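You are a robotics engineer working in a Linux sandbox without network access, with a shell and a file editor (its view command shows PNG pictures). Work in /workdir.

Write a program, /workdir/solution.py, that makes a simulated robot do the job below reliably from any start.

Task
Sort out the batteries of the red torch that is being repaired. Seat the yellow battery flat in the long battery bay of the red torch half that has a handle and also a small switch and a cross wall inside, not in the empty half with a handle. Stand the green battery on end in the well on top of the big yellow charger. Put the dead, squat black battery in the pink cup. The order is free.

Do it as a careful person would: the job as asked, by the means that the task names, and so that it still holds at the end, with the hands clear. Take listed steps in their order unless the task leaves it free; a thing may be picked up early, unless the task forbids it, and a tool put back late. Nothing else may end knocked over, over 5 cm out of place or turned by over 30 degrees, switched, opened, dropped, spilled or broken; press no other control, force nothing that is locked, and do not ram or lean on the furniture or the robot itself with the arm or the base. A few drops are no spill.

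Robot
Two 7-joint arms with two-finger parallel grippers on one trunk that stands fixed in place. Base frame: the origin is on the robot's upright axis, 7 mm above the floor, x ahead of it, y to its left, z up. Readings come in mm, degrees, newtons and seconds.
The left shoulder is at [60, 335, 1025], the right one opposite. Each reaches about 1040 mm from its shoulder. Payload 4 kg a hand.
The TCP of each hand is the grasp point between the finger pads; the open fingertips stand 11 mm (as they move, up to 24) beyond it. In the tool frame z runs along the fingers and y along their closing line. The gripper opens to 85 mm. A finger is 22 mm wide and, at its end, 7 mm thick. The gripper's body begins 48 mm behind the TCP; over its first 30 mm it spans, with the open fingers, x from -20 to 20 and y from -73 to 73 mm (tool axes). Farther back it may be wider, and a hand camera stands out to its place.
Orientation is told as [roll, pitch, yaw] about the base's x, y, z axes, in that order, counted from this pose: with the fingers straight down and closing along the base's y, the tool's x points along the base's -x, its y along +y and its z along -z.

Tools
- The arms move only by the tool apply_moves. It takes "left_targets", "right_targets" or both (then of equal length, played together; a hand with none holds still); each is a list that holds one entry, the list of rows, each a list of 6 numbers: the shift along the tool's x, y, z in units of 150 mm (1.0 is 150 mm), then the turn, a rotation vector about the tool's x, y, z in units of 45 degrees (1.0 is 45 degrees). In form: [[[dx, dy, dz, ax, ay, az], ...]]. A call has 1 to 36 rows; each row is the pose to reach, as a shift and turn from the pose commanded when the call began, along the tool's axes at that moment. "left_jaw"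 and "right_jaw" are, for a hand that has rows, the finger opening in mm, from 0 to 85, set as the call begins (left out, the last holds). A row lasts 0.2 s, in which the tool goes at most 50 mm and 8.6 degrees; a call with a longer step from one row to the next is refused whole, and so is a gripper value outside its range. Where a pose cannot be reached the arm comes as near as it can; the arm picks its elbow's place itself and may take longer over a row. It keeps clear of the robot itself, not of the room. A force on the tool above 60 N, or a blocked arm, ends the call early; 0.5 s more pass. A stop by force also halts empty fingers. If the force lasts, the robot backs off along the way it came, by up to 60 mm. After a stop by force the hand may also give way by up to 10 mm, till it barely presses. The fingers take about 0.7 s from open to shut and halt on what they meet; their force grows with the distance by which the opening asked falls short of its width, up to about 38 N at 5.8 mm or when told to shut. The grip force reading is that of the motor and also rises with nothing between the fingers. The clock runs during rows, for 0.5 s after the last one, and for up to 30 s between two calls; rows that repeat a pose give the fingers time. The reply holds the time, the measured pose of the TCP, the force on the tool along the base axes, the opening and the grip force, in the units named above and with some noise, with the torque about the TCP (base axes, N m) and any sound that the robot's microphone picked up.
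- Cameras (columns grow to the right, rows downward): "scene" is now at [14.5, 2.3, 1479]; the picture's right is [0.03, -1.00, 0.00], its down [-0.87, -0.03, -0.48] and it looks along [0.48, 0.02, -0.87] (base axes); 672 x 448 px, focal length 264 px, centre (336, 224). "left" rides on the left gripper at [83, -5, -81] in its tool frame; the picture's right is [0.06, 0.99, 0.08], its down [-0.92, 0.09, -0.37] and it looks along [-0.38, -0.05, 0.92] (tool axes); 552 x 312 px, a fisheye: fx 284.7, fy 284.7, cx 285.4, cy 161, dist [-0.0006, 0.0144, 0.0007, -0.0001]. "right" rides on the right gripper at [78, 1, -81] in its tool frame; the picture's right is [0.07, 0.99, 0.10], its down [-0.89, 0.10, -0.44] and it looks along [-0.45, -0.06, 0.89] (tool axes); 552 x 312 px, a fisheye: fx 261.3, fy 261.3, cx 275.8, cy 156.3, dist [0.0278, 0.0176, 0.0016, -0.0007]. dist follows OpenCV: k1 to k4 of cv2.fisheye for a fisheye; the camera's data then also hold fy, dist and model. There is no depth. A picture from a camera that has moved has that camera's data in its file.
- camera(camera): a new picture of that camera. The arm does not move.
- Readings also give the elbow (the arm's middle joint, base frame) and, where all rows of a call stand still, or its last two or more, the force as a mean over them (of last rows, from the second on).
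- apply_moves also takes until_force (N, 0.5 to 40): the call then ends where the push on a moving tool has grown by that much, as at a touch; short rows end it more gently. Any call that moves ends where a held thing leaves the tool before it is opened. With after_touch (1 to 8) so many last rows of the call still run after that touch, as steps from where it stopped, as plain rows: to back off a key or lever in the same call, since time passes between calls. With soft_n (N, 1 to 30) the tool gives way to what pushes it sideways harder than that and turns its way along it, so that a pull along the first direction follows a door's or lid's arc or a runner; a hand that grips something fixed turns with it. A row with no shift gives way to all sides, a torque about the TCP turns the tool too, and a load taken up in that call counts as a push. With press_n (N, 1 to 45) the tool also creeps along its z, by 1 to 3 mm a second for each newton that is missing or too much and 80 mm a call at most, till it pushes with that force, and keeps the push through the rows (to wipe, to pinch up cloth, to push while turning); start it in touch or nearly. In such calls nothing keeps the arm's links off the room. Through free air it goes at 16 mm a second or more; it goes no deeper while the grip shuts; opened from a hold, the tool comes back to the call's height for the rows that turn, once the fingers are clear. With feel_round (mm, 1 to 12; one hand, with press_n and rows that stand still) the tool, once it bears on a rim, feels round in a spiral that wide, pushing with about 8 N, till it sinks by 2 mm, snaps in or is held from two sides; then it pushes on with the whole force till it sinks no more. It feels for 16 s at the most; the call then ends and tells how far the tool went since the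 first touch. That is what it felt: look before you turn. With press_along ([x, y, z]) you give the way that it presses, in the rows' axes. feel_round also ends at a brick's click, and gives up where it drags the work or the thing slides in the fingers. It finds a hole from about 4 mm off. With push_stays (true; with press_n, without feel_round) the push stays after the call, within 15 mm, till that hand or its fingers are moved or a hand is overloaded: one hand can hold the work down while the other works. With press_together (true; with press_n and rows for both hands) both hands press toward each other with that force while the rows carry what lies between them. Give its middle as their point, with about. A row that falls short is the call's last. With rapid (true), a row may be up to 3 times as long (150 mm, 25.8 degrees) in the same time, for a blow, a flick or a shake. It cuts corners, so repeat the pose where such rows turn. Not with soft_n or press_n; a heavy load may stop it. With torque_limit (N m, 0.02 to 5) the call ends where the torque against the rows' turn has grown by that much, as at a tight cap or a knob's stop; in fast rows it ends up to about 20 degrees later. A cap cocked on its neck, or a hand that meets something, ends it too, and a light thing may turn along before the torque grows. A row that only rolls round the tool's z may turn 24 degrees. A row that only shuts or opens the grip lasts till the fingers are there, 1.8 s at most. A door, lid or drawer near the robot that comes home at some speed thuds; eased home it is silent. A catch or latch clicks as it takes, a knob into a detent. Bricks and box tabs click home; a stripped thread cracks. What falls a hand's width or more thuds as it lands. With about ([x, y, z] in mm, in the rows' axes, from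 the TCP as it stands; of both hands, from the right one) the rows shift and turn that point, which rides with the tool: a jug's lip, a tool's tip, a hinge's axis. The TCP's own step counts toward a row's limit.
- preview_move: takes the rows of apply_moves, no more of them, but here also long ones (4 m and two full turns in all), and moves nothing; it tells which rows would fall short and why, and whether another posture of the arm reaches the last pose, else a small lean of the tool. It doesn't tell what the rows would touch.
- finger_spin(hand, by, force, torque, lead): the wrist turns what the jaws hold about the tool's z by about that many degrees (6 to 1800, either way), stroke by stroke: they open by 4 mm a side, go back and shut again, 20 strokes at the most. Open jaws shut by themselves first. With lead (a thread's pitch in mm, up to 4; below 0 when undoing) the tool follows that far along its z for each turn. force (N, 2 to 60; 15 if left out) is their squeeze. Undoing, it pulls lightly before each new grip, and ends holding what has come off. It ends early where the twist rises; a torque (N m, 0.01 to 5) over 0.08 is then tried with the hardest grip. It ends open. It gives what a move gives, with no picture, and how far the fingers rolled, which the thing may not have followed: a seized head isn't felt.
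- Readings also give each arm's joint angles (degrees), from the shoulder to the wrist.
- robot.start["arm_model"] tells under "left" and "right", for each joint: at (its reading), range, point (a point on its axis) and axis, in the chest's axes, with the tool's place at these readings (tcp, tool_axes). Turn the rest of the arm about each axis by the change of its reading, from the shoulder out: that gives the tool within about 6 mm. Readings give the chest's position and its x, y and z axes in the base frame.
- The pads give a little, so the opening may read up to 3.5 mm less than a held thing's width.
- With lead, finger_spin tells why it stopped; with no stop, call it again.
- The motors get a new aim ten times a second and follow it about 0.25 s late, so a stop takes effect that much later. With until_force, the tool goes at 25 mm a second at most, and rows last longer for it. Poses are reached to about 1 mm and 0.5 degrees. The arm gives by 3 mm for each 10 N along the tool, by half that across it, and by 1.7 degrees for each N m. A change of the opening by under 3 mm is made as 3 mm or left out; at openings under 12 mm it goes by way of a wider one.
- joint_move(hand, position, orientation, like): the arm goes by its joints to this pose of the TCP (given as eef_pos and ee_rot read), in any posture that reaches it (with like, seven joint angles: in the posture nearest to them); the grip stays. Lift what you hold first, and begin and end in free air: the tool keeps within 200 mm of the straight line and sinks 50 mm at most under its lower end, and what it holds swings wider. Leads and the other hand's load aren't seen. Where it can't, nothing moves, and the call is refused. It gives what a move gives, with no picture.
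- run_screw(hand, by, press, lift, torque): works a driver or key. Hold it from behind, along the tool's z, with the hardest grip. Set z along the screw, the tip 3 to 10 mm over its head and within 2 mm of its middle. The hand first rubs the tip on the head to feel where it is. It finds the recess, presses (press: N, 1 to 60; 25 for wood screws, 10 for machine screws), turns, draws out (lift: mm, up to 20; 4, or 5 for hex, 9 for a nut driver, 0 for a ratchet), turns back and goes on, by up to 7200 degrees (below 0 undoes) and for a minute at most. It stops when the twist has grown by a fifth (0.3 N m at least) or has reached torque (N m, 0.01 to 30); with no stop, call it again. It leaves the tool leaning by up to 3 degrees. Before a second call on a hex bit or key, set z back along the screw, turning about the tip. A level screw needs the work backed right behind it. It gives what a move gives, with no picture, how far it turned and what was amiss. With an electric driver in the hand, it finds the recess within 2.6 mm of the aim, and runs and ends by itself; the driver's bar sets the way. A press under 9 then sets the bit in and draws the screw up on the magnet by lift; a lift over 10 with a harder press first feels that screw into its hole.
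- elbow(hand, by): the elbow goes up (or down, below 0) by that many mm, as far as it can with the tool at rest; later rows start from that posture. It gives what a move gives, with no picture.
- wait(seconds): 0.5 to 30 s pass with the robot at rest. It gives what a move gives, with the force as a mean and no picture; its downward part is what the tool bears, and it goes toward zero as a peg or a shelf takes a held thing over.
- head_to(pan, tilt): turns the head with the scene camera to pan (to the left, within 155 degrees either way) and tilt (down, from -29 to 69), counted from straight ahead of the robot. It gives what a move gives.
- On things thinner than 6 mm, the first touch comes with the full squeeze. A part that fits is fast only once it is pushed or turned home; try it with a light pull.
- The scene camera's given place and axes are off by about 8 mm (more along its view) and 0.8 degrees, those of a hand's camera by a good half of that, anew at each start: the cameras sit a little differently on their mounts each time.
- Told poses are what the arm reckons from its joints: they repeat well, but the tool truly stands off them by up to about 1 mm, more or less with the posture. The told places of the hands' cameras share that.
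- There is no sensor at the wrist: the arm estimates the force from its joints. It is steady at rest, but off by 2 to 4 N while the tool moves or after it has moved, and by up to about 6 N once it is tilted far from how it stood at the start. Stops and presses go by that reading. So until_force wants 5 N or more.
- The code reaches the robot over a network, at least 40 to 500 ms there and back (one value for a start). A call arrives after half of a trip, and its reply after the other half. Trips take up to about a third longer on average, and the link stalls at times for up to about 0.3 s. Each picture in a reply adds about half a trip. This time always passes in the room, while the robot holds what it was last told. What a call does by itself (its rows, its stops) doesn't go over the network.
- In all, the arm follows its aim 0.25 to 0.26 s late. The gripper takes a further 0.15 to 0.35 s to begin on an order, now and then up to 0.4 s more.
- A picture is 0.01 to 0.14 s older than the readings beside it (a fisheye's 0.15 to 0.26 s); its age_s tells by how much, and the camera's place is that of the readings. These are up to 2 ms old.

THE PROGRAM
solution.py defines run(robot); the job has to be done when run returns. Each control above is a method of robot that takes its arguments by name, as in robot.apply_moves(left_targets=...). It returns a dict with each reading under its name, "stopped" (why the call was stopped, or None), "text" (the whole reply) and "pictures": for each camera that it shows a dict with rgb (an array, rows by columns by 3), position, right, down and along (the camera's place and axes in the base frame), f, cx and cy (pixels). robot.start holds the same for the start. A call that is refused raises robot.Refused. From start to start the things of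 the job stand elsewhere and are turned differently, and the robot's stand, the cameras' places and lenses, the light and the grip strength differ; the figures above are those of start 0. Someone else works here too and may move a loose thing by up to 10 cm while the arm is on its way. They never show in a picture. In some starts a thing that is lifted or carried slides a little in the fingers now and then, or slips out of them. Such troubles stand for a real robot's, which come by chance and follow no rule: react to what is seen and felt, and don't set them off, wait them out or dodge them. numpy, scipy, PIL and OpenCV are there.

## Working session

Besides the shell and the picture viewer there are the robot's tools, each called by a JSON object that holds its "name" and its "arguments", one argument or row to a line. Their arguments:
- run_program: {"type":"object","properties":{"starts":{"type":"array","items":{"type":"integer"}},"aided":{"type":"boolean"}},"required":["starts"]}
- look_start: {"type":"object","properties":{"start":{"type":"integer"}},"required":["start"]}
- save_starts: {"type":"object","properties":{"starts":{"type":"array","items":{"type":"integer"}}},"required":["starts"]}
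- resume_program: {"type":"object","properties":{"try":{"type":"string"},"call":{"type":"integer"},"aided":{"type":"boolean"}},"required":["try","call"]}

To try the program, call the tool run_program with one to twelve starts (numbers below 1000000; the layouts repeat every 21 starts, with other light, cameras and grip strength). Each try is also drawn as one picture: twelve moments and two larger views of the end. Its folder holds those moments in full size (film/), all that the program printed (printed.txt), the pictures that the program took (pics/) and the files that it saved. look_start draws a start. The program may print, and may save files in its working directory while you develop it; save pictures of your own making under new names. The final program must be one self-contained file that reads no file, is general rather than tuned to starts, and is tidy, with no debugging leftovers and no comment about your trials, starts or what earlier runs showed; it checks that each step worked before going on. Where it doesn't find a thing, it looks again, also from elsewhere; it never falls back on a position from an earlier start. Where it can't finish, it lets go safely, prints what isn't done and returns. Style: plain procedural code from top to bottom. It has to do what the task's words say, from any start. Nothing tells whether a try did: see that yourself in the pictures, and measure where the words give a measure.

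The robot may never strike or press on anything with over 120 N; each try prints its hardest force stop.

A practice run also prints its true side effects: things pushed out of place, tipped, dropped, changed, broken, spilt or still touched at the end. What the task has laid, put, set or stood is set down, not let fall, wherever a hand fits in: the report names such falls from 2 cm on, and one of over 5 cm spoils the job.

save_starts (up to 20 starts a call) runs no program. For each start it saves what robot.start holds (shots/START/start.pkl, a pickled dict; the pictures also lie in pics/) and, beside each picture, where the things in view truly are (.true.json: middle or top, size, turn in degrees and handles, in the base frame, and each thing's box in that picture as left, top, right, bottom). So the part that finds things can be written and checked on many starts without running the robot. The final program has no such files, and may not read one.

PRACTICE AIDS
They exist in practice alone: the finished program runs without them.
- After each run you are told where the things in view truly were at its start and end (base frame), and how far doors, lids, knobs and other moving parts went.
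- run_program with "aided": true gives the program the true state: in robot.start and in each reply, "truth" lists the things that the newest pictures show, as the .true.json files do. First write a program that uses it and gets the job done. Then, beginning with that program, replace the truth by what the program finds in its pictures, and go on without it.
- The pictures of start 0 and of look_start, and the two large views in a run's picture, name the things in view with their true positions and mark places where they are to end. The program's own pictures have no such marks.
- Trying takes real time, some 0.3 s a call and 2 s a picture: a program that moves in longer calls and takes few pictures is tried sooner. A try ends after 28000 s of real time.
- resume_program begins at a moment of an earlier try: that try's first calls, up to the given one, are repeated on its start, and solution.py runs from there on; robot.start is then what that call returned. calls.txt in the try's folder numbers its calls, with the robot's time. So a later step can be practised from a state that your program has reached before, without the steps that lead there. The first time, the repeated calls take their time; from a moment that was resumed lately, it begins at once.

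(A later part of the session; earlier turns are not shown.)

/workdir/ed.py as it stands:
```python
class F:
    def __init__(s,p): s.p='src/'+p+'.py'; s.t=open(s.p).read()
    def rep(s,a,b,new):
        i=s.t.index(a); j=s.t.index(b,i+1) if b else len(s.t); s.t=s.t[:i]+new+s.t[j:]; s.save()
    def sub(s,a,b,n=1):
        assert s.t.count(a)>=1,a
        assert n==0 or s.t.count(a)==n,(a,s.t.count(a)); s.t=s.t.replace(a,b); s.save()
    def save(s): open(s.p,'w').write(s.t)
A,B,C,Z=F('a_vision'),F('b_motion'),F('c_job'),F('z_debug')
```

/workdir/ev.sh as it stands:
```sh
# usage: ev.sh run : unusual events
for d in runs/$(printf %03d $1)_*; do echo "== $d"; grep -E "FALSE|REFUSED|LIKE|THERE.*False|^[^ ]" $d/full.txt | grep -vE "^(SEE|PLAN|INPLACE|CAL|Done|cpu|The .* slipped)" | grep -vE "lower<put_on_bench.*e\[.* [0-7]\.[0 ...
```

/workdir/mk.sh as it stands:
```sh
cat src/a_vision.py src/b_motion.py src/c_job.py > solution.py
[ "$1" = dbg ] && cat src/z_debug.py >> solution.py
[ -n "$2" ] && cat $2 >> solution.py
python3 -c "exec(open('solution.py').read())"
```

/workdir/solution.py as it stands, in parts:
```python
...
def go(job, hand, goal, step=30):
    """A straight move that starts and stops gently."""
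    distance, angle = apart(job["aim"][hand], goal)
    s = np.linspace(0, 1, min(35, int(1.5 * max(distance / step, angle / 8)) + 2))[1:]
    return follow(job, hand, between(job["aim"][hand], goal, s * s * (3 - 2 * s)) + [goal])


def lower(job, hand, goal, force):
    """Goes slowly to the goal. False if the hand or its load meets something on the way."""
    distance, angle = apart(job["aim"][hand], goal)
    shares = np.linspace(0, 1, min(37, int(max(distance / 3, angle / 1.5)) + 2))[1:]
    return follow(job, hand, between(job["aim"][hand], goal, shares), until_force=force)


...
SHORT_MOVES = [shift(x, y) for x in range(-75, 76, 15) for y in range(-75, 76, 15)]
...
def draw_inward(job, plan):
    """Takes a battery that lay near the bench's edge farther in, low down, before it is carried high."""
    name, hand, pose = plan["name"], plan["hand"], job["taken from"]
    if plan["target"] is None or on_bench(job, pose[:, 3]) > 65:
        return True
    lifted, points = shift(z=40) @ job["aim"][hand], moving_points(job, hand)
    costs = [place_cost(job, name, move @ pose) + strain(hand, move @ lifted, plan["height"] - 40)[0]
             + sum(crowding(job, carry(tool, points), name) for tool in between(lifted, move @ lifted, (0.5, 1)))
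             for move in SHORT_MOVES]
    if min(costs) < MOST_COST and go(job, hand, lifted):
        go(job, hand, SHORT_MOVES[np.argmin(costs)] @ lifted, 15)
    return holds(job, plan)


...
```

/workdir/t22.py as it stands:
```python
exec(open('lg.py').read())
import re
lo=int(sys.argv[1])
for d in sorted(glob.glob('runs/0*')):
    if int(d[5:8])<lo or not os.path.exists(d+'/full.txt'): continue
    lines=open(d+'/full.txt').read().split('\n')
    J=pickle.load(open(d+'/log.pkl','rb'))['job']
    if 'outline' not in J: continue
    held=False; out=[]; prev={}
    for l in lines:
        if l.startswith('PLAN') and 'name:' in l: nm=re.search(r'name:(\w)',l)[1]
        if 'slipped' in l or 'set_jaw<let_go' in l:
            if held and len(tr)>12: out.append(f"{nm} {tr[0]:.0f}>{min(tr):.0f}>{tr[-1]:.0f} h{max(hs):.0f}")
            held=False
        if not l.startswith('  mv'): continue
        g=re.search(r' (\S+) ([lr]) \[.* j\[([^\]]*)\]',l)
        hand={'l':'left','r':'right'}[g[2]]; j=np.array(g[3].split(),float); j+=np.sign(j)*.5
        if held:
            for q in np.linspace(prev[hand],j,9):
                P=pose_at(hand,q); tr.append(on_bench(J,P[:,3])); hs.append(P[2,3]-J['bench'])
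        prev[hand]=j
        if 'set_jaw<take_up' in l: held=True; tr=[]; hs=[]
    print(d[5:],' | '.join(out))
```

{"name": "run_program", "arguments": {
  "starts": [76,45,30,24,67,44,65,61,66,63,14,16],
  "aided": true
}}

```text
start 76: the program ran to its end; ended at 596 s after 260 calls; force stops 0; side effects: none; picture: runs/027_start76/film.png
truly, at the start (base frame, mm): yellow battery middle [536.0, -265.0, 772.0], turned -17.0 degrees; torch battery bay top [544.0, 98.0, 761.0], turned -95.0 degrees; green battery middle [513.0, 291.0, 772.0], turned -93.0 degrees; tool stand middle [1264.0, 230.0, 782.0], turned -83.0 degrees; black battery middle [475.0, -319.0, 773.0], turned -106.0 degrees; heap s cup top [496.0, -546.0, 760.0], turned -93.0 degrees; torch case middle [563.0, 76.0, 769.0], turned -95.0 degrees; torch switch middle [504.0, 9.0, 773.0], slid to 0.0 (shut 0.0, open 8.0); motor shaft middle [562.0, -197.0, 795.0], turned to 0.0 degrees (shut 0.0, open 360.0); fan motor middle [583.0, -131.0, 807.0], turned -108.0 degrees; black wire middle [485.0, -203.0, 758.0]; pink wire middle [568.0, 355.0, 757.0]; red wire middle [495.0, -207.0, 758.0]; motor lead middle [476.0, -56.0, 755.0]; motor lead middle [510.0, -146.0, 764.0]; motor cable middle [482.0, -122.0, 758.0]
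truly, at the end (base frame, mm): yellow battery middle [543.0, 103.0, 776.0], turned -95.0 degrees; torch battery bay top [543.0, 102.0, 761.0], turned -95.0 degrees; green battery middle [591.0, 535.0, 835.0], turned 156.0 degrees; tool stand middle [1264.0, 230.0, 782.0], turned -83.0 degrees; black battery middle [498.0, -545.0, 785.0], turned 151.0 degrees; heap s cup top [496.0, -546.0, 760.0], turned -93.0 degrees; charger switch middle [509.0, 495.0, 836.0], slid to 0.0 (shut 0.0, open 12.0); plastic cup middle [496.0, -546.0, 802.0], turned -93.0 degrees; battery charger middle [575.0, 514.0, 794.0], turned -24.0 degrees
truly, parts that move: torch switch slides from 0 (shut) to 8 (open) mm: 0 at the start, 0 to 0 on the way, 0 at the end; motor shaft turns from 0 (shut) to 360 (open) degrees: 0 at the start, 0 to 0 on the way, 0 at the end; charger switch slides from 0 (shut) to 12 (open) mm: 0 at the start, 0 to 0 on the way, 0 at the end; carton flap turns from 0 (shut) to 150 (open) degrees: -0 at the start, -0 to -0 on the way, -0 at the end; meter power key slides from 0 (shut) to 2 (open) mm: -0 at the start, -0 to -0 on the way, -0 at the end; plus contact spring slides from 0 (shut) to 3 (open) mm: -0 at the start, -0 to 1 on the way, 1 at the end; tool drawer slides from 0 (shut) to 260 (open) mm: -0 at the start, -0 to -0 on the way, -0 at the end; iron mains switch turns from -12 (shut) to 12 (open) degrees: -12 at the start, -12 to -12 on the way, -12 at the end
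REFUSED joint_move it found no way there; nothing moved
Done: the green battery into the charger.
Done: the yellow battery into the torch.
Done: the black battery into the cup.

start 45: the program ran to its end; ended at 502 s after 259 calls; force stops 0; side effects: none; picture: runs/027_start45/film.png
truly, at the start (base frame, mm): yellow battery middle [590.0, -115.0, 781.0], turned -7.0 degrees; torch battery bay top [536.0, 244.0, 770.0], turned -85.0 degrees; green battery middle [484.0, 395.0, 781.0], turned 23.0 degrees; charger well top [551.0, 644.0, 797.0], turned -91.0 degrees; tool stand middle [1155.0, 337.0, 792.0], turned -17.0 degrees; black battery middle [540.0, -178.0, 783.0], turned -96.0 degrees; heap s cup top [593.0, -374.0, 770.0], turned -86.0 degrees; torch case middle [559.0, 225.0, 779.0], turned -85.0 degrees; torch switch middle [512.0, 149.0, 782.0], slid to 0.0 (shut 0.0, open 8.0); motor lead middle [496.0, 60.0, 765.0]; fan motor middle [614.0, 24.0, 817.0], turned -98.0 degrees; pink wire middle [516.0, 502.0, 767.0]; cable offcut middle [670.0, 105.0, 769.0]; motor cable middle [515.0, 13.0, 767.0]; motor lead middle [527.0, 13.0, 768.0]; multimeter middle [745.0, 364.0, 789.0], turned 113.0 degrees
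truly, at the end (base frame, mm): yellow battery middle [536.0, 250.0, 786.0], turned -86.0 degrees; torch battery bay top [536.0, 248.0, 770.0], turned -86.0 degrees; green battery middle [550.0, 645.0, 844.0], turned 100.0 degrees; tool stand middle [1155.0, 337.0, 792.0], turned -17.0 degrees; black battery middle [591.0, -374.0, 795.0], turned 179.0 degrees; heap s cup top [593.0, -374.0, 770.0], turned -86.0 degrees; charger switch middle [480.0, 701.0, 845.0], slid to 0.0 (shut 0.0, open 12.0); battery charger middle [525.0, 649.0, 803.0], turned -89.0 degrees; pink wire middle [516.0, 502.0, 767.0]; black cable middle [429.0, 536.0, 746.0]
truly, parts that move: torch switch slides from 0 (shut) to 8 (open) mm: 0 at the start, 0 to 0 on the way, 0 at the end; charger switch slides from 0 (shut) to 12 (open) mm: 0 at the start, 0 to 0 on the way, 0 at the end; motor shaft turns from 0 (shut) to 360 (open) degrees: 0 at the start, 0 to 0 on the way, 0 at the end; carton flap turns from 0 (shut) to 150 (open) degrees: -0 at the start, -0 to -0 on the way, -0 at the end; meter power key slides from 0 (shut) to 2 (open) mm: -0 at the start, -0 to -0 on the way, -0 at the end; iron mains switch turns from -12 (shut) to 12 (open) degrees: -12 at the start, -12 to -12 on the way, -12 at the end; minus contact spring slides from 0 (shut) to 3 (open) mm: -0 at the start, -0 to -0 on the way, -0 at the end; plus contact spring slides from 0 (shut) to 3 (open) mm: -0 at the start, -0 to -0 on the way, -0 at the end
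Done: the green battery into the charger.
Done: the yellow battery into the torch.
Done: the black battery into the cup.

start 30: the program ran to its end; ended at 576 s after 257 calls; force stops 0; side effects: none; picture: runs/027_start30/film.png
truly, at the start (base frame, mm): yellow battery middle [619.0, -141.0, 776.0], turned -7.0 degrees; torch battery bay top [567.0, 218.0, 766.0], turned -85.0 degrees; green battery middle [531.0, 338.0, 776.0], turned -7.0 degrees; tool stand middle [1249.0, 243.0, 787.0], turned 65.0 degrees; black battery middle [569.0, -204.0, 778.0], turned -96.0 degrees; heap s cup top [640.0, -424.0, 765.0], turned -71.0 degrees; red wire middle [569.0, -91.0, 763.0]; motor shaft middle [634.0, -69.0, 802.0], turned to 0.0 degrees (shut 0.0, open 360.0); motor cable middle [549.0, -17.0, 763.0]; motor lead middle [562.0, -22.0, 765.0]; mains cable middle [520.0, -223.0, 743.0]; motor lead middle [548.0, -4.0, 762.0]; fan motor middle [644.0, 1.0, 812.0], turned -98.0 degrees; torch strap middle [560.0, -264.0, 762.0], its own corners [[614.0, -308.0, 762.0], [524.0, -206.0, 762.0], [509.0, -219.0, 759.0], [598.0, -321.0, 763.0]], 100% lying open; charging board middle [615.0, -76.0, 764.0], turned -23.0 degrees; torn strap end middle [644.0, -186.0, 762.0], its own corners [[623.0, -194.0, 762.0], [663.0, -199.0, 762.0], [665.0, -178.0, 762.0], [626.0, -173.0, 762.0]], 100% lying open
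truly, at the end (base frame, mm): yellow battery middle [566.0, 222.0, 781.0], turned -85.0 degrees; torch battery bay top [567.0, 220.0, 766.0], turned -85.0 degrees; green battery middle [652.0, 534.0, 840.0], turned -75.0 degrees; charger well top [652.0, 534.0, 792.0], turned -77.0 degrees; tool stand middle [1249.0, 243.0, 787.0], turned 65.0 degrees; black battery middle [642.0, -419.0, 790.0], turned 178.0 degrees; heap s cup top [641.0, -423.0, 765.0], turned -70.0 degrees; charger switch middle [571.0, 574.0, 841.0], slid to 0.0 (shut 0.0, open 12.0)
truly, parts that move: motor shaft turns from 0 (shut) to 360 (open) degrees: 0 at the start, 0 to 0 on the way, 0 at the end; charger switch slides from 0 (shut) to 12 (open) mm: 0 at the start, 0 to 0 on the way, 0 at the end; carton flap turns from 0 (shut) to 150 (open) degrees: -0 at the start, -0 to -0 on the way, -0 at the end; meter power key slides from 0 (shut) to 2 (open) mm: -0 at the start, -0 to -0 on the way, -0 at the end; tool drawer slides from 0 (shut) to 260 (open) mm: -0 at the start, -0 to -0 on the way, -0 at the end; iron mains switch turns from -12 (shut) to 12 (open) degrees: -12 at the start, -12 to -12 on the way, -12 at the end; minus contact spring slides from 0 (shut) to 3 (open) mm: -0 at the start, -0 to 1 on the way, 1 at the end; plus contact spring slides from 0 (shut) to 3 (open) mm: -0 at the start, -0 to 1 on the way, 1 at the end
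Done: the green battery into the charger.
Done: the yellow battery into the torch.
Done: the black battery into the cup.

start 24: the program ran to its end; ended at 490 s after 257 calls; force stops 0; side effects: none; picture: runs/027_start24/film.png
truly, at the start (base frame, mm): yellow battery middle [590.0, -115.0, 781.0], turned -7.0 degrees; torch battery bay top [536.0, 244.0, 770.0], turned -85.0 degrees; green battery middle [484.0, 395.0, 781.0], turned 23.0 degrees; charger well top [551.0, 644.0, 797.0], turned -91.0 degrees; tool stand middle [1155.0, 337.0, 792.0], turned -17.0 degrees; black battery middle [540.0, -178.0, 783.0], turned -96.0 degrees; heap s cup top [593.0, -374.0, 770.0], turned -86.0 degrees; black wire middle [530.0, -62.0, 767.0]; motor shaft middle [604.0, -45.0, 802.0], turned to 0.0 degrees (shut 0.0, open 360.0); red wire middle [540.0, -65.0, 767.0]; torch strap middle [531.0, -238.0, 766.0], its own corners [[585.0, -281.0, 767.0], [495.0, -180.0, 767.0], [480.0, -193.0, 763.0], [569.0, -295.0, 767.0]], 100% lying open; mains cable middle [491.0, -197.0, 748.0]; fan motor middle [614.0, 24.0, 817.0], turned -98.0 degrees; motor cable middle [515.0, 13.0, 767.0]; charging board middle [586.0, -50.0, 768.0], turned -23.0 degrees; motor lead middle [527.0, 13.0, 768.0]
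truly, at the end (base frame, mm): yellow battery middle [536.0, 249.0, 786.0], turned -85.0 degrees; torch battery bay top [536.0, 248.0, 770.0], turned -85.0 degrees; green battery middle [551.0, 640.0, 844.0], turned 91.0 degrees; charger well top [551.0, 644.0, 797.0], turned -91.0 degrees; tool stand middle [1155.0, 337.0, 792.0], turned -17.0 degrees; black battery middle [593.0, -373.0, 795.0], turned -180.0 degrees; heap s cup top [594.0, -374.0, 770.0], turned -86.0 degrees; charger switch middle [480.0, 701.0, 845.0], slid to 0.0 (shut 0.0, open 12.0); battery charger middle [525.0, 649.0, 803.0], turned -89.0 degrees; pink wire middle [516.0, 502.0, 767.0]; black cable middle [429.0, 536.0, 746.0]
truly, parts that move: motor shaft turns from 0 (shut) to 360 (open) degrees: 0 at the start, 0 to 0 on the way, 0 at the end; charger switch slides from 0 (shut) to 12 (open) mm: 0 at the start, 0 to 0 on the way, 0 at the end; carton flap turns from 0 (shut) to 150 (open) degrees: -0 at the start, -0 to -0 on the way, -0 at the end; meter power key slides from 0 (shut) to 2 (open) mm: -0 at the start, -0 to -0 on the way, -0 at the end; iron mains switch turns from -12 (shut) to 12 (open) degrees: -12 at the start, -12 to -12 on the way, -12 at the end; minus contact spring slides from 0 (shut) to 3 (open) mm: -0 at the start, -0 to 1 on the way, 1 at the end; plus contact spring slides from 0 (shut) to 3 (open) mm: -0 at the start, -0 to 1 on the way, 1 at the end; torch switch slides from 0 (shut) to 8 (open) mm: 0 at the start, 0 to 0 on the way, 0 at the end
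Done: the green battery into the charger.
Done: the yellow battery into the torch.
Done: the black battery into the cup.

start 67: the program ran to its end; ended at 503 s after 262 calls; force stops 0; side effects: none; picture: runs/027_start67/film.png
truly, at the start (base frame, mm): yellow battery middle [648.0, -133.0, 777.0], turned -8.0 degrees; torch battery bay top [598.0, 226.0, 767.0], turned -86.0 degrees; green battery middle [573.0, 396.0, 777.0], turned 4.0 degrees; charger well top [623.0, 663.0, 793.0], turned -38.0 degrees; tool stand middle [1199.0, 526.0, 788.0], turned -79.0 degrees; black battery middle [597.0, -196.0, 779.0], turned -97.0 degrees; heap s cup top [664.0, -385.0, 766.0], turned -69.0 degrees; black wire middle [588.0, -80.0, 764.0]; red wire middle [598.0, -83.0, 764.0]; motor cable middle [573.0, -3.0, 764.0]; motor lead middle [591.0, -12.0, 767.0]; motor lead middle [583.0, 5.0, 766.0]; motor shaft middle [663.0, -63.0, 799.0], turned to 0.0 degrees (shut 0.0, open 360.0); fan motor middle [673.0, 5.0, 813.0], turned -99.0 degrees; mains cable middle [548.0, -215.0, 744.0]; charging board middle [644.0, -68.0, 765.0], turned -24.0 degrees
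truly, at the end (base frame, mm): yellow battery middle [596.0, 231.0, 782.0], turned -86.0 degrees; torch battery bay top [596.0, 230.0, 767.0], turned -86.0 degrees; green battery middle [626.0, 662.0, 841.0], turned 144.0 degrees; charger well top [623.0, 663.0, 793.0], turned -38.0 degrees; tool stand middle [1199.0, 526.0, 788.0], turned -79.0 degrees; black battery middle [665.0, -382.0, 791.0], turned -179.0 degrees; heap s cup top [664.0, -385.0, 766.0], turned -68.0 degrees; charger switch middle [535.0, 642.0, 842.0], slid to 0.0 (shut 0.0, open 12.0)
truly, parts that move: motor shaft turns from 0 (shut) to 360 (open) degrees: 0 at the start, 0 to 0 on the way, 0 at the end; charger switch slides from 0 (shut) to 12 (open) mm: 0 at the start, 0 to 0 on the way, 0 at the end; carton flap turns from 0 (shut) to 150 (open) degrees: -0 at the start, -0 to -0 on the way, -0 at the end; meter power key slides from 0 (shut) to 2 (open) mm: -0 at the start, -0 to -0 on the way, -0 at the end; plus contact spring slides from 0 (shut) to 3 (open) mm: -0 at the start, -0 to -0 on the way, -0 at the end; minus contact spring slides from 0 (shut) to 3 (open) mm: -0 at the start, -0 to -0 on the way, -0 at the end; iron mains switch turns from -12 (shut) to 12 (open) degrees: -12 at the start, -12 to -12 on the way, -12 at the end; tool drawer slides from 0 (shut) to 260 (open) mm: -0 at the start, -0 to -0 on the way, -0 at the end
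Done: the green battery into the charger.
Done: the yellow battery into the torch.
Done: the black battery into the cup.

start 44: the program ran to its end; ended at 559 s after 281 calls; force stops 0; side effects: none; picture: runs/027_start44/film.png
truly, at the start (base frame, mm): yellow battery middle [557.0, -319.0, 781.0], turned -19.0 degrees; torch battery bay top [578.0, 43.0, 771.0], turned -97.0 degrees; green battery middle [551.0, 193.0, 781.0], turned -92.0 degrees; charger well top [649.0, 426.0, 797.0], turned 100.0 degrees; tool stand middle [1243.0, 219.0, 792.0], turned 32.0 degrees; black battery middle [495.0, -371.0, 783.0], turned -108.0 degrees; heap s cup top [501.0, -594.0, 770.0], turned -82.0 degrees; motor shaft middle [585.0, -253.0, 803.0], turned to 0.0 degrees (shut 0.0, open 360.0); torch strap middle [475.0, -428.0, 767.0], its own corners [[518.0, -481.0, 767.0], [451.0, -363.0, 767.0], [433.0, -373.0, 763.0], [500.0, -491.0, 767.0]], 100% lying open; black wire middle [509.0, -255.0, 768.0]; red wire middle [518.0, -260.0, 767.0]; mains cable middle [444.0, -380.0, 748.0]; torn strap end middle [573.0, -368.0, 767.0], its own corners [[550.0, -371.0, 767.0], [588.0, -384.0, 767.0], [595.0, -365.0, 767.0], [557.0, -352.0, 767.0]], 100% lying open; fan motor middle [609.0, -188.0, 817.0], turned -110.0 degrees; charging board middle [566.0, -255.0, 769.0], turned -35.0 degrees; torch cover middle [599.0, -448.0, 779.0], turned -27.0 degrees
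truly, at the end (base frame, mm): yellow battery middle [577.0, 44.0, 786.0], turned -97.0 degrees; torch battery bay top [577.0, 43.0, 771.0], turned -97.0 degrees; green battery middle [648.0, 427.0, 844.0], turned -78.0 degrees; charger well top [649.0, 426.0, 797.0], turned 100.0 degrees; tool stand middle [1243.0, 219.0, 792.0], turned 32.0 degrees; black battery middle [499.0, -593.0, 795.0], turned 150.0 degrees; heap s cup top [501.0, -594.0, 770.0], turned -82.0 degrees; plastic cup middle [501.0, -594.0, 811.0], turned -82.0 degrees; torch strap middle [475.0, -428.0, 767.0], its own corners [[518.0, -481.0, 768.0], [451.0, -363.0, 767.0], [433.0, -373.0, 763.0], [500.0, -491.0, 768.0]], 100% lying open
truly, parts that move: motor shaft turns from 0 (shut) to 360 (open) degrees: 0 at the start, 0 to 0 on the way, 0 at the end; charger switch slides from 0 (shut) to 12 (open) mm: 0 at the start, 0 to 0 on the way, 0 at the end; carton flap turns from 0 (shut) to 150 (open) degrees: -0 at the start, -0 to -0 on the way, -0 at the end; meter power key slides from 0 (shut) to 2 (open) mm: -0 at the start, -0 to -0 on the way, -0 at the end; plus contact spring slides from 0 (shut) to 3 (open) mm: -0 at the start, -0 to 1 on the way, 1 at the end; minus contact spring slides from 0 (shut) to 3 (open) mm: -0 at the start, -0 to -0 on the way, -0 at the end; torch switch slides from 0 (shut) to 8 (open) mm: 0 at the start, 0 to 0 on the way, 0 at the end; tool drawer slides from 0 (shut) to 260 (open) mm: -0 at the start, -0 to -0 on the way, -0 at the end
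The black battery slipped out of the fingers.
Done: the green battery into the charger.
Done: the yellow battery into the torch.
Done: the black battery into the cup.

start 65: the program ran to its end; ended at 557 s after 284 calls; force stops 0; side effects: none; picture: runs/027_start65/film.png
truly, at the start (base frame, mm): yellow battery middle [557.0, -319.0, 781.0], turned -19.0 degrees; torch battery bay top [578.0, 43.0, 771.0], turned -97.0 degrees; green battery middle [551.0, 193.0, 781.0], turned -92.0 degrees; charger well top [649.0, 426.0, 797.0], turned 100.0 degrees; tool stand middle [1243.0, 219.0, 792.0], turned 32.0 degrees; black battery middle [495.0, -371.0, 783.0], turned -108.0 degrees; heap s cup top [501.0, -594.0, 770.0], turned -82.0 degrees; motor shaft middle [585.0, -253.0, 803.0], turned to 0.0 degrees (shut 0.0, open 360.0); red wire middle [518.0, -260.0, 767.0]; fan motor middle [609.0, -188.0, 817.0], turned -110.0 degrees; motor cable middle [514.0, -184.0, 768.0]; motor lead middle [525.0, -190.0, 770.0]; mains cable middle [444.0, -380.0, 748.0]; torch strap middle [475.0, -428.0, 767.0], its own corners [[518.0, -481.0, 767.0], [451.0, -363.0, 767.0], [433.0, -373.0, 763.0], [500.0, -491.0, 767.0]], 100% lying open; torch case middle [597.0, 20.0, 779.0], turned -97.0 degrees; charging board middle [566.0, -255.0, 769.0], turned -35.0 degrees
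truly, at the end (base frame, mm): yellow battery middle [579.0, 48.0, 786.0], turned -97.0 degrees; torch battery bay top [578.0, 47.0, 771.0], turned -97.0 degrees; green battery middle [650.0, 423.0, 844.0], turned 102.0 degrees; charger well top [649.0, 426.0, 797.0], turned 100.0 degrees; tool stand middle [1243.0, 219.0, 792.0], turned 32.0 degrees; black battery middle [500.0, -592.0, 795.0], turned 146.0 degrees; heap s cup top [500.0, -594.0, 770.0], turned -82.0 degrees; plastic cup middle [500.0, -594.0, 811.0], turned -82.0 degrees; torch strap middle [475.0, -428.0, 767.0], its own corners [[518.0, -481.0, 767.0], [451.0, -363.0, 767.0], [433.0, -373.0, 764.0], [500.0, -491.0, 767.0]], 100% lying open
truly, parts that move: motor shaft turns from 0 (shut) to 360 (open) degrees: 0 at the start, 0 to 0 on the way, 0 at the end; charger switch slides from 0 (shut) to 12 (open) mm: 0 at the start, 0 to 0 on the way, 0 at the end; carton flap turns from 0 (shut) to 150 (open) degrees: -0 at the start, -0 to -0 on the way, -0 at the end; meter power key slides from 0 (shut) to 2 (open) mm: -0 at the start, -0 to -0 on the way, -0 at the end; plus contact spring slides from 0 (shut) to 3 (open) mm: -0 at the start, -0 to -0 on the way, -0 at the end; minus contact spring slides from 0 (shut) to 3 (open) mm: -0 at the start, -0 to 1.2 on the way, 1 at the end; tool drawer slides from 0 (shut) to 260 (open) mm: -0 at the start, -0 to -0 on the way, -0 at the end; iron mains switch turns from -12 (shut) to 12 (open) degrees: -12 at the start, -12 to -12 on the way, -12 at the end
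The green battery slipped out of the fingers.
Done: the green battery into the charger.
Done: the yellow battery into the torch.
Done: the black battery into the cup.

start 61: the program ran to its end; ended at 513 s after 253 calls; force stops 0; side effects: none; picture: runs/027_start61/film.png
truly, at the start (base frame, mm): yellow battery middle [643.0, -121.0, 771.0], turned -6.0 degrees; torch battery bay top [583.0, 237.0, 761.0], turned -84.0 degrees; green battery middle [558.0, 396.0, 771.0], turned -2.0 degrees; charger well top [539.0, 679.0, 787.0], turned -1.0 degrees; tool stand middle [1202.0, 485.0, 782.0], turned 106.0 degrees; black battery middle [594.0, -185.0, 773.0], turned -95.0 degrees; heap s cup top [679.0, -363.0, 760.0], turned -86.0 degrees; torch case middle [607.0, 219.0, 769.0], turned -84.0 degrees; pink wire middle [559.0, 495.0, 757.0]; charger switch middle [481.0, 609.0, 836.0], slid to 0.0 (shut 0.0, open 12.0); torch switch middle [561.0, 142.0, 772.0], slid to 0.0 (shut 0.0, open 8.0); black cable middle [472.0, 527.0, 736.0]; multimeter middle [790.0, 361.0, 779.0], turned 114.0 degrees; black wire middle [582.0, -69.0, 758.0]; battery charger middle [533.0, 654.0, 794.0], turned 1.0 degrees; red wire middle [592.0, -72.0, 757.0]
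truly, at the end (base frame, mm): yellow battery middle [586.0, 242.0, 776.0], turned -85.0 degrees; torch battery bay top [586.0, 241.0, 761.0], turned -85.0 degrees; green battery middle [535.0, 680.0, 835.0], turned 2.0 degrees; charger well top [539.0, 679.0, 787.0], turned -1.0 degrees; tool stand middle [1202.0, 485.0, 782.0], turned 106.0 degrees; black battery middle [676.0, -359.0, 785.0], turned 179.0 degrees; charger switch middle [481.0, 609.0, 836.0], slid to -0.0 (shut 0.0, open 12.0)
truly, parts that move: charger switch slides from 0 (shut) to 12 (open) mm: 0 at the start, 0 to 0 on the way, -0 at the end; torch switch slides from 0 (shut) to 8 (open) mm: 0 at the start, 0 to 0 on the way, 0 at the end; motor shaft turns from 0 (shut) to 360 (open) degrees: 0 at the start, 0 to 0 on the way, 0 at the end; meter power key slides from 0 (shut) to 2 (open) mm: -0 at the start, -0 to -0 on the way, -0 at the end; carton flap turns from 0 (shut) to 150 (open) degrees: -0 at the start, -0 to -0 on the way, -0 at the end; plus contact spring slides from 0 (shut) to 3 (open) mm: -0 at the start, -0 to -0 on the way, -0 at the end; minus contact spring slides from 0 (shut) to 3 (open) mm: -0 at the start, -0 to -0 on the way, -0 at the end; iron mains switch turns from -12 (shut) to 12 (open) degrees: -12 at the start, -12 to -12 on the way, -12 at the end
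Done: the green battery into the charger.
Done: the yellow battery into the torch.
Done: the black battery into the cup.

start 66: the program ran to its end; ended at 508 s after 261 calls; force stops 0; side effects: none; picture: runs/027_start66/film.png
truly, at the start (base frame, mm): yellow battery middle [590.0, -115.0, 781.0], turned -7.0 degrees; torch battery bay top [536.0, 244.0, 770.0], turned -85.0 degrees; green battery middle [484.0, 395.0, 781.0], turned 23.0 degrees; charger well top [551.0, 644.0, 797.0], turned -91.0 degrees; tool stand middle [1155.0, 337.0, 792.0], turned -17.0 degrees; black battery middle [540.0, -178.0, 783.0], turned -96.0 degrees; heap s cup top [593.0, -374.0, 770.0], turned -86.0 degrees; motor shaft middle [604.0, -45.0, 802.0], turned to 0.0 degrees (shut 0.0, open 360.0); fan motor middle [614.0, 24.0, 817.0], turned -98.0 degrees; black wire middle [530.0, -62.0, 767.0]; red wire middle [540.0, -65.0, 767.0]; motor cable middle [515.0, 13.0, 767.0]; motor lead middle [527.0, 13.0, 768.0]; charging board middle [586.0, -50.0, 768.0], turned -23.0 degrees; motor lead middle [496.0, 60.0, 765.0]; torch case middle [559.0, 225.0, 779.0], turned -85.0 degrees
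truly, at the end (base frame, mm): yellow battery middle [534.0, 249.0, 786.0], turned -85.0 degrees; torch battery bay top [534.0, 247.0, 770.0], turned -85.0 degrees; green battery middle [551.0, 645.0, 844.0], turned -89.0 degrees; charger well top [551.0, 644.0, 797.0], turned -91.0 degrees; tool stand middle [1155.0, 337.0, 792.0], turned -17.0 degrees; black battery middle [592.0, -373.0, 795.0], turned 179.0 degrees; heap s cup top [593.0, -374.0, 770.0], turned -86.0 degrees; charger switch middle [480.0, 701.0, 845.0], slid to 0.0 (shut 0.0, open 12.0); battery charger middle [525.0, 649.0, 803.0], turned -89.0 degrees; pink wire middle [516.0, 502.0, 767.0]; black cable middle [429.0, 536.0, 746.0]
truly, parts that move: motor shaft turns from 0 (shut) to 360 (open) degrees: 0 at the start, 0 to 0 on the way, 0 at the end; charger switch slides from 0 (shut) to 12 (open) mm: 0 at the start, 0 to 0 on the way, 0 at the end; carton flap turns from 0 (shut) to 150 (open) degrees: -0 at the start, -0 to -0 on the way, -0 at the end; meter power key slides from 0 (shut) to 2 (open) mm: -0 at the start, -0 to -0 on the way, -0 at the end; minus contact spring slides from 0 (shut) to 3 (open) mm: -0 at the start, -0 to 1 on the way, 1 at the end; iron mains switch turns from -12 (shut) to 12 (open) degrees: -12 at the start, -12 to -12 on the way, -12 at the end; plus contact spring slides from 0 (shut) to 3 (open) mm: -0 at the start, -0 to 1 on the way, 1 at the end; torch switch slides from 0 (shut) to 8 (open) mm: 0 at the start, 0 to 0 on the way, 0 at the end
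Done: the green battery into the charger.
Done: the yellow battery into the torch.
Done: the black battery into the cup.

start 63: the program ran to its end; ended at 565 s after 281 calls; force stops 0; side effects: none; picture: runs/027_start63/film.png
truly, at the start (base frame, mm): yellow battery middle [603.0, -169.0, 768.0], turned -9.0 degrees; torch battery bay top [563.0, 192.0, 758.0], turned -87.0 degrees; green battery middle [510.0, 346.0, 768.0], turned 98.0 degrees; charger well top [560.0, 652.0, 785.0], turned 67.0 degrees; tool stand middle [1182.0, 227.0, 779.0], turned -176.0 degrees; black battery middle [550.0, -230.0, 770.0], turned -98.0 degrees; heap s cup top [632.0, -421.0, 757.0], turned -99.0 degrees; motor shaft middle [620.0, -99.0, 790.0], turned to 0.0 degrees (shut 0.0, open 360.0); red wire middle [554.0, -117.0, 754.0]; fan motor middle [632.0, -31.0, 804.0], turned -100.0 degrees; motor lead middle [551.0, -47.0, 758.0]; mains cable middle [501.0, -247.0, 735.0]; torch strap middle [539.0, -289.0, 754.0], its own corners [[591.0, -335.0, 754.0], [505.0, -230.0, 754.0], [489.0, -243.0, 751.0], [575.0, -348.0, 754.0]], 100% lying open; motor lead middle [550.0, -35.0, 760.0]; motor cable middle [526.0, -29.0, 754.0]; charging board middle [601.0, -104.0, 756.0], turned -25.0 degrees
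truly, at the end (base frame, mm): yellow battery middle [562.0, 195.0, 773.0], turned -87.0 degrees; torch battery bay top [562.0, 194.0, 758.0], turned -87.0 degrees; green battery middle [558.0, 650.0, 832.0], turned 72.0 degrees; charger well top [560.0, 653.0, 785.0], turned 67.0 degrees; tool stand middle [1182.0, 227.0, 779.0], turned -176.0 degrees; black battery middle [627.0, -421.0, 782.0], turned 179.0 degrees; heap s cup top [631.0, -420.0, 757.0], turned -99.0 degrees; charger switch middle [603.0, 573.0, 833.0], slid to -0.0 (shut 0.0, open 12.0)
truly, parts that move: motor shaft turns from 0 (shut) to 360 (open) degrees: 0 at the start, 0 to 0 on the way, 0 at the end; charger switch slides from 0 (shut) to 12 (open) mm: -0 at the start, -0 to -0 on the way, -0 at the end; carton flap turns from 0 (shut) to 150 (open) degrees: -0 at the start, -0 to -0 on the way, -0 at the end; meter power key slides from 0 (shut) to 2 (open) mm: -0 at the start, -0 to -0 on the way, -0 at the end; tool drawer slides from 0 (shut) to 260 (open) mm: -0 at the start, -0 to -0 on the way, -0 at the end; iron mains switch turns from -12 (shut) to 12 (open) degrees: -12 at the start, -12 to -12 on the way, -12 at the end; plus contact spring slides from 0 (shut) to 3 (open) mm: -0 at the start, -0 to 1 on the way, 1 at the end; minus contact spring slides from 0 (shut) to 3 (open) mm: -0 at the start, -0 to 1 on the way, 1 at the end
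The green battery slipped out of the fingers.
Done: the green battery into the charger.
Done: the yellow battery into the torch.
Done: the black battery into the cup.

start 14: the program ran to its end; ended at 573 s after 270 calls; force stops 0; side effects: none; picture: runs/027_start14/film.png
truly, at the start (base frame, mm): yellow battery middle [580.0, -143.0, 772.0], turned -7.0 degrees; torch battery bay top [528.0, 216.0, 762.0], turned -85.0 degrees; green battery middle [509.0, 370.0, 772.0], turned 8.0 degrees; charger well top [499.0, 619.0, 788.0], turned -171.0 degrees; tool stand middle [1182.0, 230.0, 783.0], turned 168.0 degrees; black battery middle [529.0, -206.0, 774.0], turned -96.0 degrees; heap s cup top [611.0, -394.0, 761.0], turned -81.0 degrees; motor shaft middle [596.0, -57.0, 811.0], turned to 0.0 degrees (shut 0.0, open 360.0); black wire middle [520.0, -90.0, 759.0]; red wire middle [530.0, -93.0, 759.0]; motor cable middle [512.0, -19.0, 760.0]; fan motor middle [607.0, 13.0, 804.0], turned -99.0 degrees; motor lead middle [513.0, -15.0, 759.0]; charging board middle [576.0, -78.0, 760.0], turned -23.0 degrees; motor lead middle [491.0, 19.0, 756.0]; mains cable middle [481.0, -225.0, 739.0]
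truly, at the end (base frame, mm): yellow battery middle [528.0, 221.0, 777.0], turned -85.0 degrees; torch battery bay top [528.0, 219.0, 762.0], turned -85.0 degrees; green battery middle [496.0, 618.0, 836.0], turned 11.0 degrees; charger well top [499.0, 619.0, 788.0], turned -171.0 degrees; tool stand middle [1182.0, 230.0, 783.0], turned 168.0 degrees; black battery middle [615.0, -395.0, 786.0], turned -178.0 degrees; heap s cup top [611.0, -394.0, 761.0], turned -81.0 degrees; battery charger middle [500.0, 645.0, 795.0], turned -169.0 degrees
truly, parts that move: motor shaft turns from 0 (shut) to 360 (open) degrees: 0 at the start, 0 to 0 on the way, 0 at the end; charger switch slides from 0 (shut) to 12 (open) mm: 0 at the start, 0 to 0 on the way, 0 at the end; carton flap turns from 0 (shut) to 150 (open) degrees: -0 at the start, -0 to -0 on the way, -0 at the end; meter power key slides from 0 (shut) to 2 (open) mm: -0 at the start, -0 to -0 on the way, -0 at the end; iron mains switch turns from -12 (shut) to 12 (open) degrees: -12 at the start, -12 to -12 on the way, -12 at the end; tool drawer slides from 0 (shut) to 260 (open) mm: -0 at the start, -0 to -0 on the way, -0 at the end; minus contact spring slides from 0 (shut) to 3 (open) mm: -0 at the start, -0 to 1 on the way, 1 at the end; plus contact spring slides from 0 (shut) to 3 (open) mm: -0 at the start, -0 to 1 on the way, 1 at the end
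Done: the green battery into the charger.
Done: the yellow battery into the torch.
Done: the black battery into the cup.

start 16: the program ran to its end; ended at 515 s after 265 calls; force stops 0; side effects: none; picture: runs/027_start16/film.png
truly, at the start (base frame, mm): yellow battery middle [664.0, -168.0, 776.0], turned -5.0 degrees; torch battery bay top [597.0, 189.0, 766.0], turned -83.0 degrees; green battery middle [570.0, 349.0, 776.0], turned 15.0 degrees; charger well top [599.0, 635.0, 792.0], turned -160.0 degrees; tool stand middle [1257.0, 357.0, 787.0], turned -136.0 degrees; black battery middle [616.0, -233.0, 778.0], turned -94.0 degrees; heap s cup top [677.0, -429.0, 765.0], turned -75.0 degrees; red wire middle [612.0, -120.0, 762.0]; motor cable middle [589.0, -47.0, 763.0]; motor lead middle [602.0, -52.0, 766.0]; mains cable middle [568.0, -254.0, 743.0]; motor shaft middle [675.0, -98.0, 797.0], turned to 0.0 degrees (shut 0.0, open 360.0); motor lead middle [574.0, -17.0, 762.0]; torch strap middle [610.0, -293.0, 762.0], its own corners [[665.0, -335.0, 762.0], [571.0, -236.0, 762.0], [556.0, -250.0, 758.0], [650.0, -349.0, 762.0]], 100% lying open; fan motor middle [683.0, -29.0, 812.0], turned -96.0 degrees; charging board middle [657.0, -104.0, 764.0], turned -21.0 degrees
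truly, at the end (base frame, mm): yellow battery middle [599.0, 192.0, 781.0], turned -83.0 degrees; torch battery bay top [600.0, 191.0, 766.0], turned -83.0 degrees; green battery middle [599.0, 635.0, 840.0], turned 104.0 degrees; tool stand middle [1257.0, 357.0, 787.0], turned -136.0 degrees; black battery middle [676.0, -427.0, 790.0], turned 177.0 degrees; heap s cup top [677.0, -429.0, 765.0], turned -76.0 degrees
truly, parts that move: motor shaft turns from 0 (shut) to 360 (open) degrees: 0 at the start, 0 to 0 on the way, 0 at the end; carton flap turns from 0 (shut) to 150 (open) degrees: -0 at the start, -0 to -0 on the way, -0 at the end; charger switch slides from 0 (shut) to 12 (open) mm: 0 at the start, 0 to 0 on the way, 0 at the end; meter power key slides from 0 (shut) to 2 (open) mm: -0 at the start, -0 to -0 on the way, -0 at the end; plus contact spring slides from 0 (shut) to 3 (open) mm: -0 at the start, -0 to -0 on the way, -0 at the end; tool drawer slides from 0 (shut) to 260 (open) mm: -0 at the start, -0 to -0 on the way, -0 at the end; iron mains switch turns from -12 (shut) to 12 (open) degrees: -12 at the start, -12 to -12 on the way, -12 at the end; minus contact spring slides from 0 (shut) to 3 (open) mm: -0 at the start, -0 to -0 on the way, -0 at the end
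Done: the green battery into the charger.
Done: the yellow battery into the torch.
Done: the black battery into the cup.
```

```bash
cd /workdir && sed -i 's/out.append(f"{nm} {tr\[0\]:.0f}>{min(tr):.0f}>{tr\[-1\]:.0f} h{max(hs):.0f}")/out.append(f"{nm} {tr[0]:.0f}>high {min([t for t,h in zip(tr,hs) if h>90] or [999]):.0f}>{tr[-1]:.0f}")/' t22.py && python3 t22.py 27; bash ev.sh 27; grep -h "draw_inward" runs/027_*/full.txt | cut -c1-190 | head -14; grep -B2 -A3 REFUSED runs/027_start76/full.txt | cut -c1-200
```

```text
027_start14 g 25>high 37>63 | y 87>high 66>73 | b 37>high 41>69 | b 82>high 86>89
027_start16 g 35>high 31>103 | y 90>high 72>78 | b 59>high 65>74 | b 93>high 90>95
027_start24 g 7>high 57>123 | y 93>high 81>80 | b 52>high 50>70 | b 79>high 69>67
027_start30 g 11>high 58>181 | y 91>high 72>74 | b 41>high 53>78 | b 92>high 87>86
027_start44 g 16>high 82>84 | y 90>high 63>65 | b 43>high 56>72 | b 82>high 60>58
027_start45 g -4>high 60>107 | y 65>high 65>69 | b 36>high 51>71 | b 85>high 67>66
027_start61 g 45>high 39>68 | y 93>high 89>92 | b 62>high 63>78 | b 92>high 86>123
027_start63 g 43>high 87>89 | y 104>high 86>82 | b 53>high 63>83 | b 95>high 100>126
027_start65 g 32>high 85>91 | y 103>high 75>78 | b 57>high 60>73 | b 82>high 72>80
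027_start66 g -0>high 67>118 | y 96>high 73>78 | b 51>high 53>85 | b 92>high 75>74
027_start67 g 21>high 47>117 | y 70>high 63>66 | b 43>high 39>71 | b 79>high 83>80
027_start76 g 49>high 83>91 | y 105>high 94>92 | b 60>high 61>79 | b 93>high 80>77
== runs/027_start14
  mv c100 t216.6 lower<put_in_well l [487.  617.3 870.8] e[ 0.3 -0.4  8.3] 0.3 w43.9  TOUCH 
  mv c146 t319.7 lower<put_in_bay l [528.3 224.8 809. ] e[-0.2 -0.2  2.9] 0.2 w43.9  TOUCH 
== runs/027_start16
  mv c155 t310.2 lower<put_in_bay l [592.5 211.  807.2] e[-0.4  1.8  3.5] 1.2 w44.0  TOUCH 
== runs/027_start24
  mv c145 t283.7 lower<put_in_bay l [535.2 248.9 813.1] e[-0.4  5.6  5.8] 6.3 w44.2  TOUCH 
== runs/027_start30
  mv c147 t338.4 lower<put_in_bay l [564.7 223.6 803.2] e[-0.6  6.8  7.9] 7.6 w44.0  TOUCH 
== runs/027_start44
  mv c219 t447.4 go<cross r [ 553.8 -310.9  932.6] e[ -0.1  -0.3 -22.1] 0.3 w23.1  LOST 
== runs/027_start45
  mv c146 t288.3 lower<put_in_bay l [532.9 263.3 809.9] e[-0.7  6.5  5.7] 7.9 w44.0  TOUCH 
== runs/027_start61
  mv c143 t301.5 lower<put_in_bay l [581.3 258.2 801.4] e[-0.8  4.7  4.3] 4.5 w44.0  TOUCH 
== runs/027_start63
  mv c88 t178.4 go<draw_inward l [514.6 312.3 819.3] e[ 0.4  0.  -0.1] 0.0 w33.5  LOST 
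  mv c168 t355.6 lower<put_in_bay l [561.5 197.5 797.3] e[-0.7  3.9  5.7] 4.6 w43.9  TOUCH 
  mv c216 t448.8 lower<put_on_bench r [ 580.9 -162.8  782. ] e[ 0.5  0.1 12.1] 0.2 w46.8  TOUCH 
== runs/027_start65
  mv c90 t175.9 go<draw_inward l [552.1 225.9 832.1] e[-0.1  0.6 -0.6] 0.4 w33.5  LOST 
  mv c168 t335.8 lower<put_in_bay r [577.6  40.6 817.2] e[0.6 1.8 3. ] 1.7 w44.0  TOUCH 
== runs/027_start66
  mv c148 t295.4 lower<put_in_bay l [536.1 250.  808.5] e[0.1 6.  7.1] 6.5 w44.0  TOUCH 
== runs/027_start67
  mv c147 t289.7 lower<put_in_bay l [595.6 249.8 808.1] e[-0.2  5.3  3.7] 6.3 w43.9  TOUCH 
== runs/027_start76
REFUSED joint_move it found no way there; nothing moved
  mv c146 t338.7 lower<put_in_bay r [543.9  95.  799.5] e[0.5 3.  5.6] 1.9 w43.9  TOUCH 
  mv c88 t169.9 go<draw_inward l [454.2 382.6 834.5] e[-0.2 -0.2  0.2] 0.1 j[  0  23   3 132  42   7 -61] F[-1.4, 0.6, -4.3] w44.2   
  mv c89 t171.7 go<draw_inward l [499.2 382.6 834.5] e[-0.2  0.1 -0.5] 0.2 j[ -5  27  -4 124  42  13 -60] F[-0.7, 0.4, -2.7] w44.2   
  mv c89 t205.6 go<draw_inward l [497.7 342.7 828.4] e[-0.7  0.3 -0.2] 0.2 j[  20   30   35  136 -117   27  127] F[-0.5, 0.1, -3.6] w44.0   
  mv c90 t208.5 go<draw_inward l [542.7 417.7 828.4] e[ 0.1 -0.1  0.4] 0.2 j[  7  34  34 125 -99  31 118] F[-1.6, -0.4, -4.0] w44.0   
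  mv c90 t179.9 go<draw_inward l [552.3 226.5 832.9] e[ 0.8  0.1 -0.3] 0.1 j[-11  45  -4  93 -38  55 127] F[-1.1, -1.4, -3.8] w43.9   
  mv c91 t182.4 go<draw_inward l [627.3 241.5 832.9] e[0.3 0.1 0.1] 0.2 j[ -9  52  -1  75 -36  65 121] F[-1.7, -2.5, -4.9] w43.9   
  mv c88 t172.6 go<draw_inward l [455.  381.8 833.3] e[ 0.7 -0.   0.9] 0.1 j[  1  23   4 132  42   7 -61] F[0.4, -1.3, -4.3] w44.0   
  mv c89 t174.8 go<draw_inward l [515.  396.8 833.3] e[ 0.2  0.2 -0.4] 0.1 j[ -9  28  -7 121  42  14 -58] F[-0.6, -0.3, -1.4] w44.0   
  mv c88 t178.4 go<draw_inward l [514.6 312.3 819.3] e[ 0.4  0.  -0.1] 0.0 j[  22   47    0   91   33   64 -140] F[-0.3, -1.5, -1.3] w33.5 FALSE stopped in row 4 (left hand): the held thing 
  mv c112 t230.9 go<draw_inward l [514.6 309.6 819.6] e[-0.8  0.4 -0.3] 0.3 j[  22   44    3   93   27   59 -135] F[-1.9, -0.5, -3.9] w43.9   
  mv c113 t233.2 go<draw_inward l [574.6 324.6 819.6] e[ 0.   0.6 -0.1] 0.2 j[  18   50    3   80   27   65 -129] F[-0.3, -1.3, -4.0] w43.9   
  mv c90 t175.9 go<draw_inward l [552.1 225.9 832.1] e[-0.1  0.6 -0.6] 0.4 j[-11  45  -4  93 -38  55 126] F[-0.9, -1.4, -0.7] w33.5 FALSE stopped in row 4 (left hand): the held thing left th
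  mv c115 t227.4 go<draw_inward l [555.4 226.5 832.6] e[-0.1 -0.1 -0.1] 0.3 j[ -8  46  -1  89 -37  60 130] F[-0.1, -0.8, -5.4] w44.0   
  mv c116 t229.6 go<draw_inward l [615.4 241.5 832.6] e[-0.5 -0.4 -0.1] 0.3 j[ -8  53   0  74 -36  68 125] F[-1.2, -0.6, -2.2] w44.0   
  mv c91 t210.9 go<draw_inward l [560.3 340.3 822.8] e[-0.2 -0.  -0.5] 0.2 j[-21  49  -2  85 -33  64 133] F[-1.4, 1.2, -0.7] w43.9   
  mv c92 t212.8 go<cross l [560.2 340.3 887.6] e[0.7 0.6 0.2] 0.1 j[-21  43  -2  82 -32  71 128] F[-1.5, 1.4, -1.4] w43.9   
REFUSED joint_move it found no way there; nothing moved
  mv c94 t216.1 go<swing l [573.2 363.5 901.7] e[ 0.5  0.  -0.2] 0.3 j[-23  42   5  87 -45  70  96] F[-1.3, 1.6, -1.1] w43.9   
  mv c95 t218.9 go<swing l [585.6 391.8 915.9] e[ 0.1  0.  -0.4] 0.5 j[-23  40  12  93 -57  70  63] F[-1.4, 1.3, -0.1] w43.9   
  mv c96 t221.8 go<swing l [593.8 432.1 928.6] e[ 0.2  0.4 -0.5] 0.1 j[-25  38  16  98 -68  68  28] F[-2.1, 1.4, -1.3] w43.9   
```

```bash
cd /workdir && python3 - <<'EOF'
from ed import *
C.sub('''plan["height"] - 40)[0]\n''','''plan["height"] - 40)[0] / 10\n''')
C.sub('''        go(job, hand, SHORT_MOVES[np.argmin(costs)] @ lifted, 15)''','''        lower(job, hand, SHORT_MOVES[np.argmin(costs)] @ lifted, 10)''')
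import re
for X in (B,C):
    X.t=re.sub(r'\blower\(','creep(',X.t); X.save()
EOF
sed -i 's/lower<put_on_bench/creep<put_on_bench/' ev.sh
bash mk.sh; cp solution.py sol_v27.py; md5sum solution.py; wc -l solution.py; awk 'length>120' solution.py; python3 -m pyflakes solution.py 2>&1 | head; diff sol_v26.py solution.py | grep '^>' | cut -c1-130
```

```text
0cf2de27903cbd0930ab045664388243  solution.py
1298 solution.py
python3.13: No module named pyflakes
> from scipy.ndimage import binary_opening
> def creep(job, hand, goal, force):
>     return swing(job, hand, last, end) and (rise < 1 or creep(job, hand, goal, 12))
>     scene, grid = job["scene"], plan_grid((700, 0), job["bench"], 1200, 8)
>     pale = (resample(likeness(scene, "bench"), project(scene, grid)) > 0.5) & (grid[..., 0] > 300)
>     middle = (abs(grid[..., 0] - 700) < 150) & (abs(grid[..., 1]) < 500)
>     labels = cv2.connectedComponents(binary_opening(pale, np.ones((3, 3))).astype(np.uint8))[1]
>     votes = np.bincount(labels[middle], minlength=2)
>     tone = resample(cv2.GaussianBlur(scene["rgb"], (0, 0), 1), project(scene, grid))
>     tone /= np.median(tone[pale & middle], 0)
>     bare = binary_opening(bare & (tone[..., 2] > 0.88 * tone[..., 0]), np.ones((3, 3)))  # a pale floor is browner
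> SHORT_MOVES = [shift(x, y) for x in range(-75, 76, 15) for y in range(-75, 76, 15)]
> def place_cost(job, name, goal):
>     """A cost for a place that is far from where the battery lay, is not bare, or is near the bench's edge."""
>     half, pose = SHAPES[name]["half"], job["things"][name]["pose"]
>     foot = patch(goal, -half - 7, half + 7)
>     foot = foot[np.argsort(foot[:, 2])[:len(foot) // 7]] * (1, 1, 0) + (0, 0, job["bench"])
>     own = (abs(carry(inv(pose), foot + (0, 0, 10))) < half + 3).all(1)
>     bare = np.max([resample(likeness(pic, "bench"), project(pic, foot)[None])[0] for pic in job["views"][name]], 0)
>     cost = 25 * np.mean((1 - bare) * ~own) + norm((goal - pose)[:2, 3]) / 50
>     return cost + max(0, 85 - on_bench(job, goal[:, 3])) / 7 + crowding(job, foot + (0, 0, 10), name) / 5
> 
> 
>     """The best places close by where the battery can be set on another face."""
>     rest = shift(z=SHAPES[name]["half"][index]) @ upright_on(np.eye(3)[index])
>     for yaw in range(0, 360, 30):
>         goals = [move @ shift(*pose[:2, 3], job["bench"]) @ turn("z", yaw) @ rest for move in SHORT_MOVES]
>         options += sorted([(place_cost(job, name, goal), goal) for goal in goals], key=lambda option: option[0])[:3]
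>     return options
>         if creep(job, hand, tool, 8) or apart(tool, tool_pose(job, hand))[0] < 3:
> def draw_inward(job, plan):
>     """Takes a battery that lay near the bench's edge farther in, low down, before it is carried high."""
>     name, hand, pose = plan["name"], plan["hand"], job["taken from"]
>     if plan["target"] is None or on_bench(job, pose[:, 3]) > 65:
>         return True
>     lifted, points = shift(z=40) @ job["aim"][hand], moving_points(job, hand)
>     costs = [place_cost(job, name, move @ pose) + strain(hand, move @ lifted, plan["height"] - 40)[0] / 10
>              + sum(crowding(job, carry(tool, points), name) for tool in between(lifted, move @ lifted, (0.5, 1)))
>              for move in SHORT_MOVES]
>     if min(costs) < MOST_COST and go(job, hand, lifted):
>         creep(job, hand, SHORT_MOVES[np.argmin(costs)] @ lifted, 10)
>     return holds(job, plan)
> 
> 
>         creep(job, plan["hand"], tool_for(job, plan, shift(z=-3) @ goal_of(job, plan)), 6)
>         creep(job, hand, tool_for(job, plan, shift(z=-3) @ goal_of(job, plan)), 7)
>         creep(job, hand, tool, 6)
>         if go(job, hand, above) and creep(job, hand, ahead, 6) and go(job, hand, back, 2):
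>             creep(job, hand, level, 6)
>     creep(job, hand, shift(z=-7) @ touch, 15)
>             creep(job, hand, shift(z=-height_left(job, back) - 3) @ job["aim"][hand], 6)
>             if take_up(job, plan) and draw_inward(job, plan):
```

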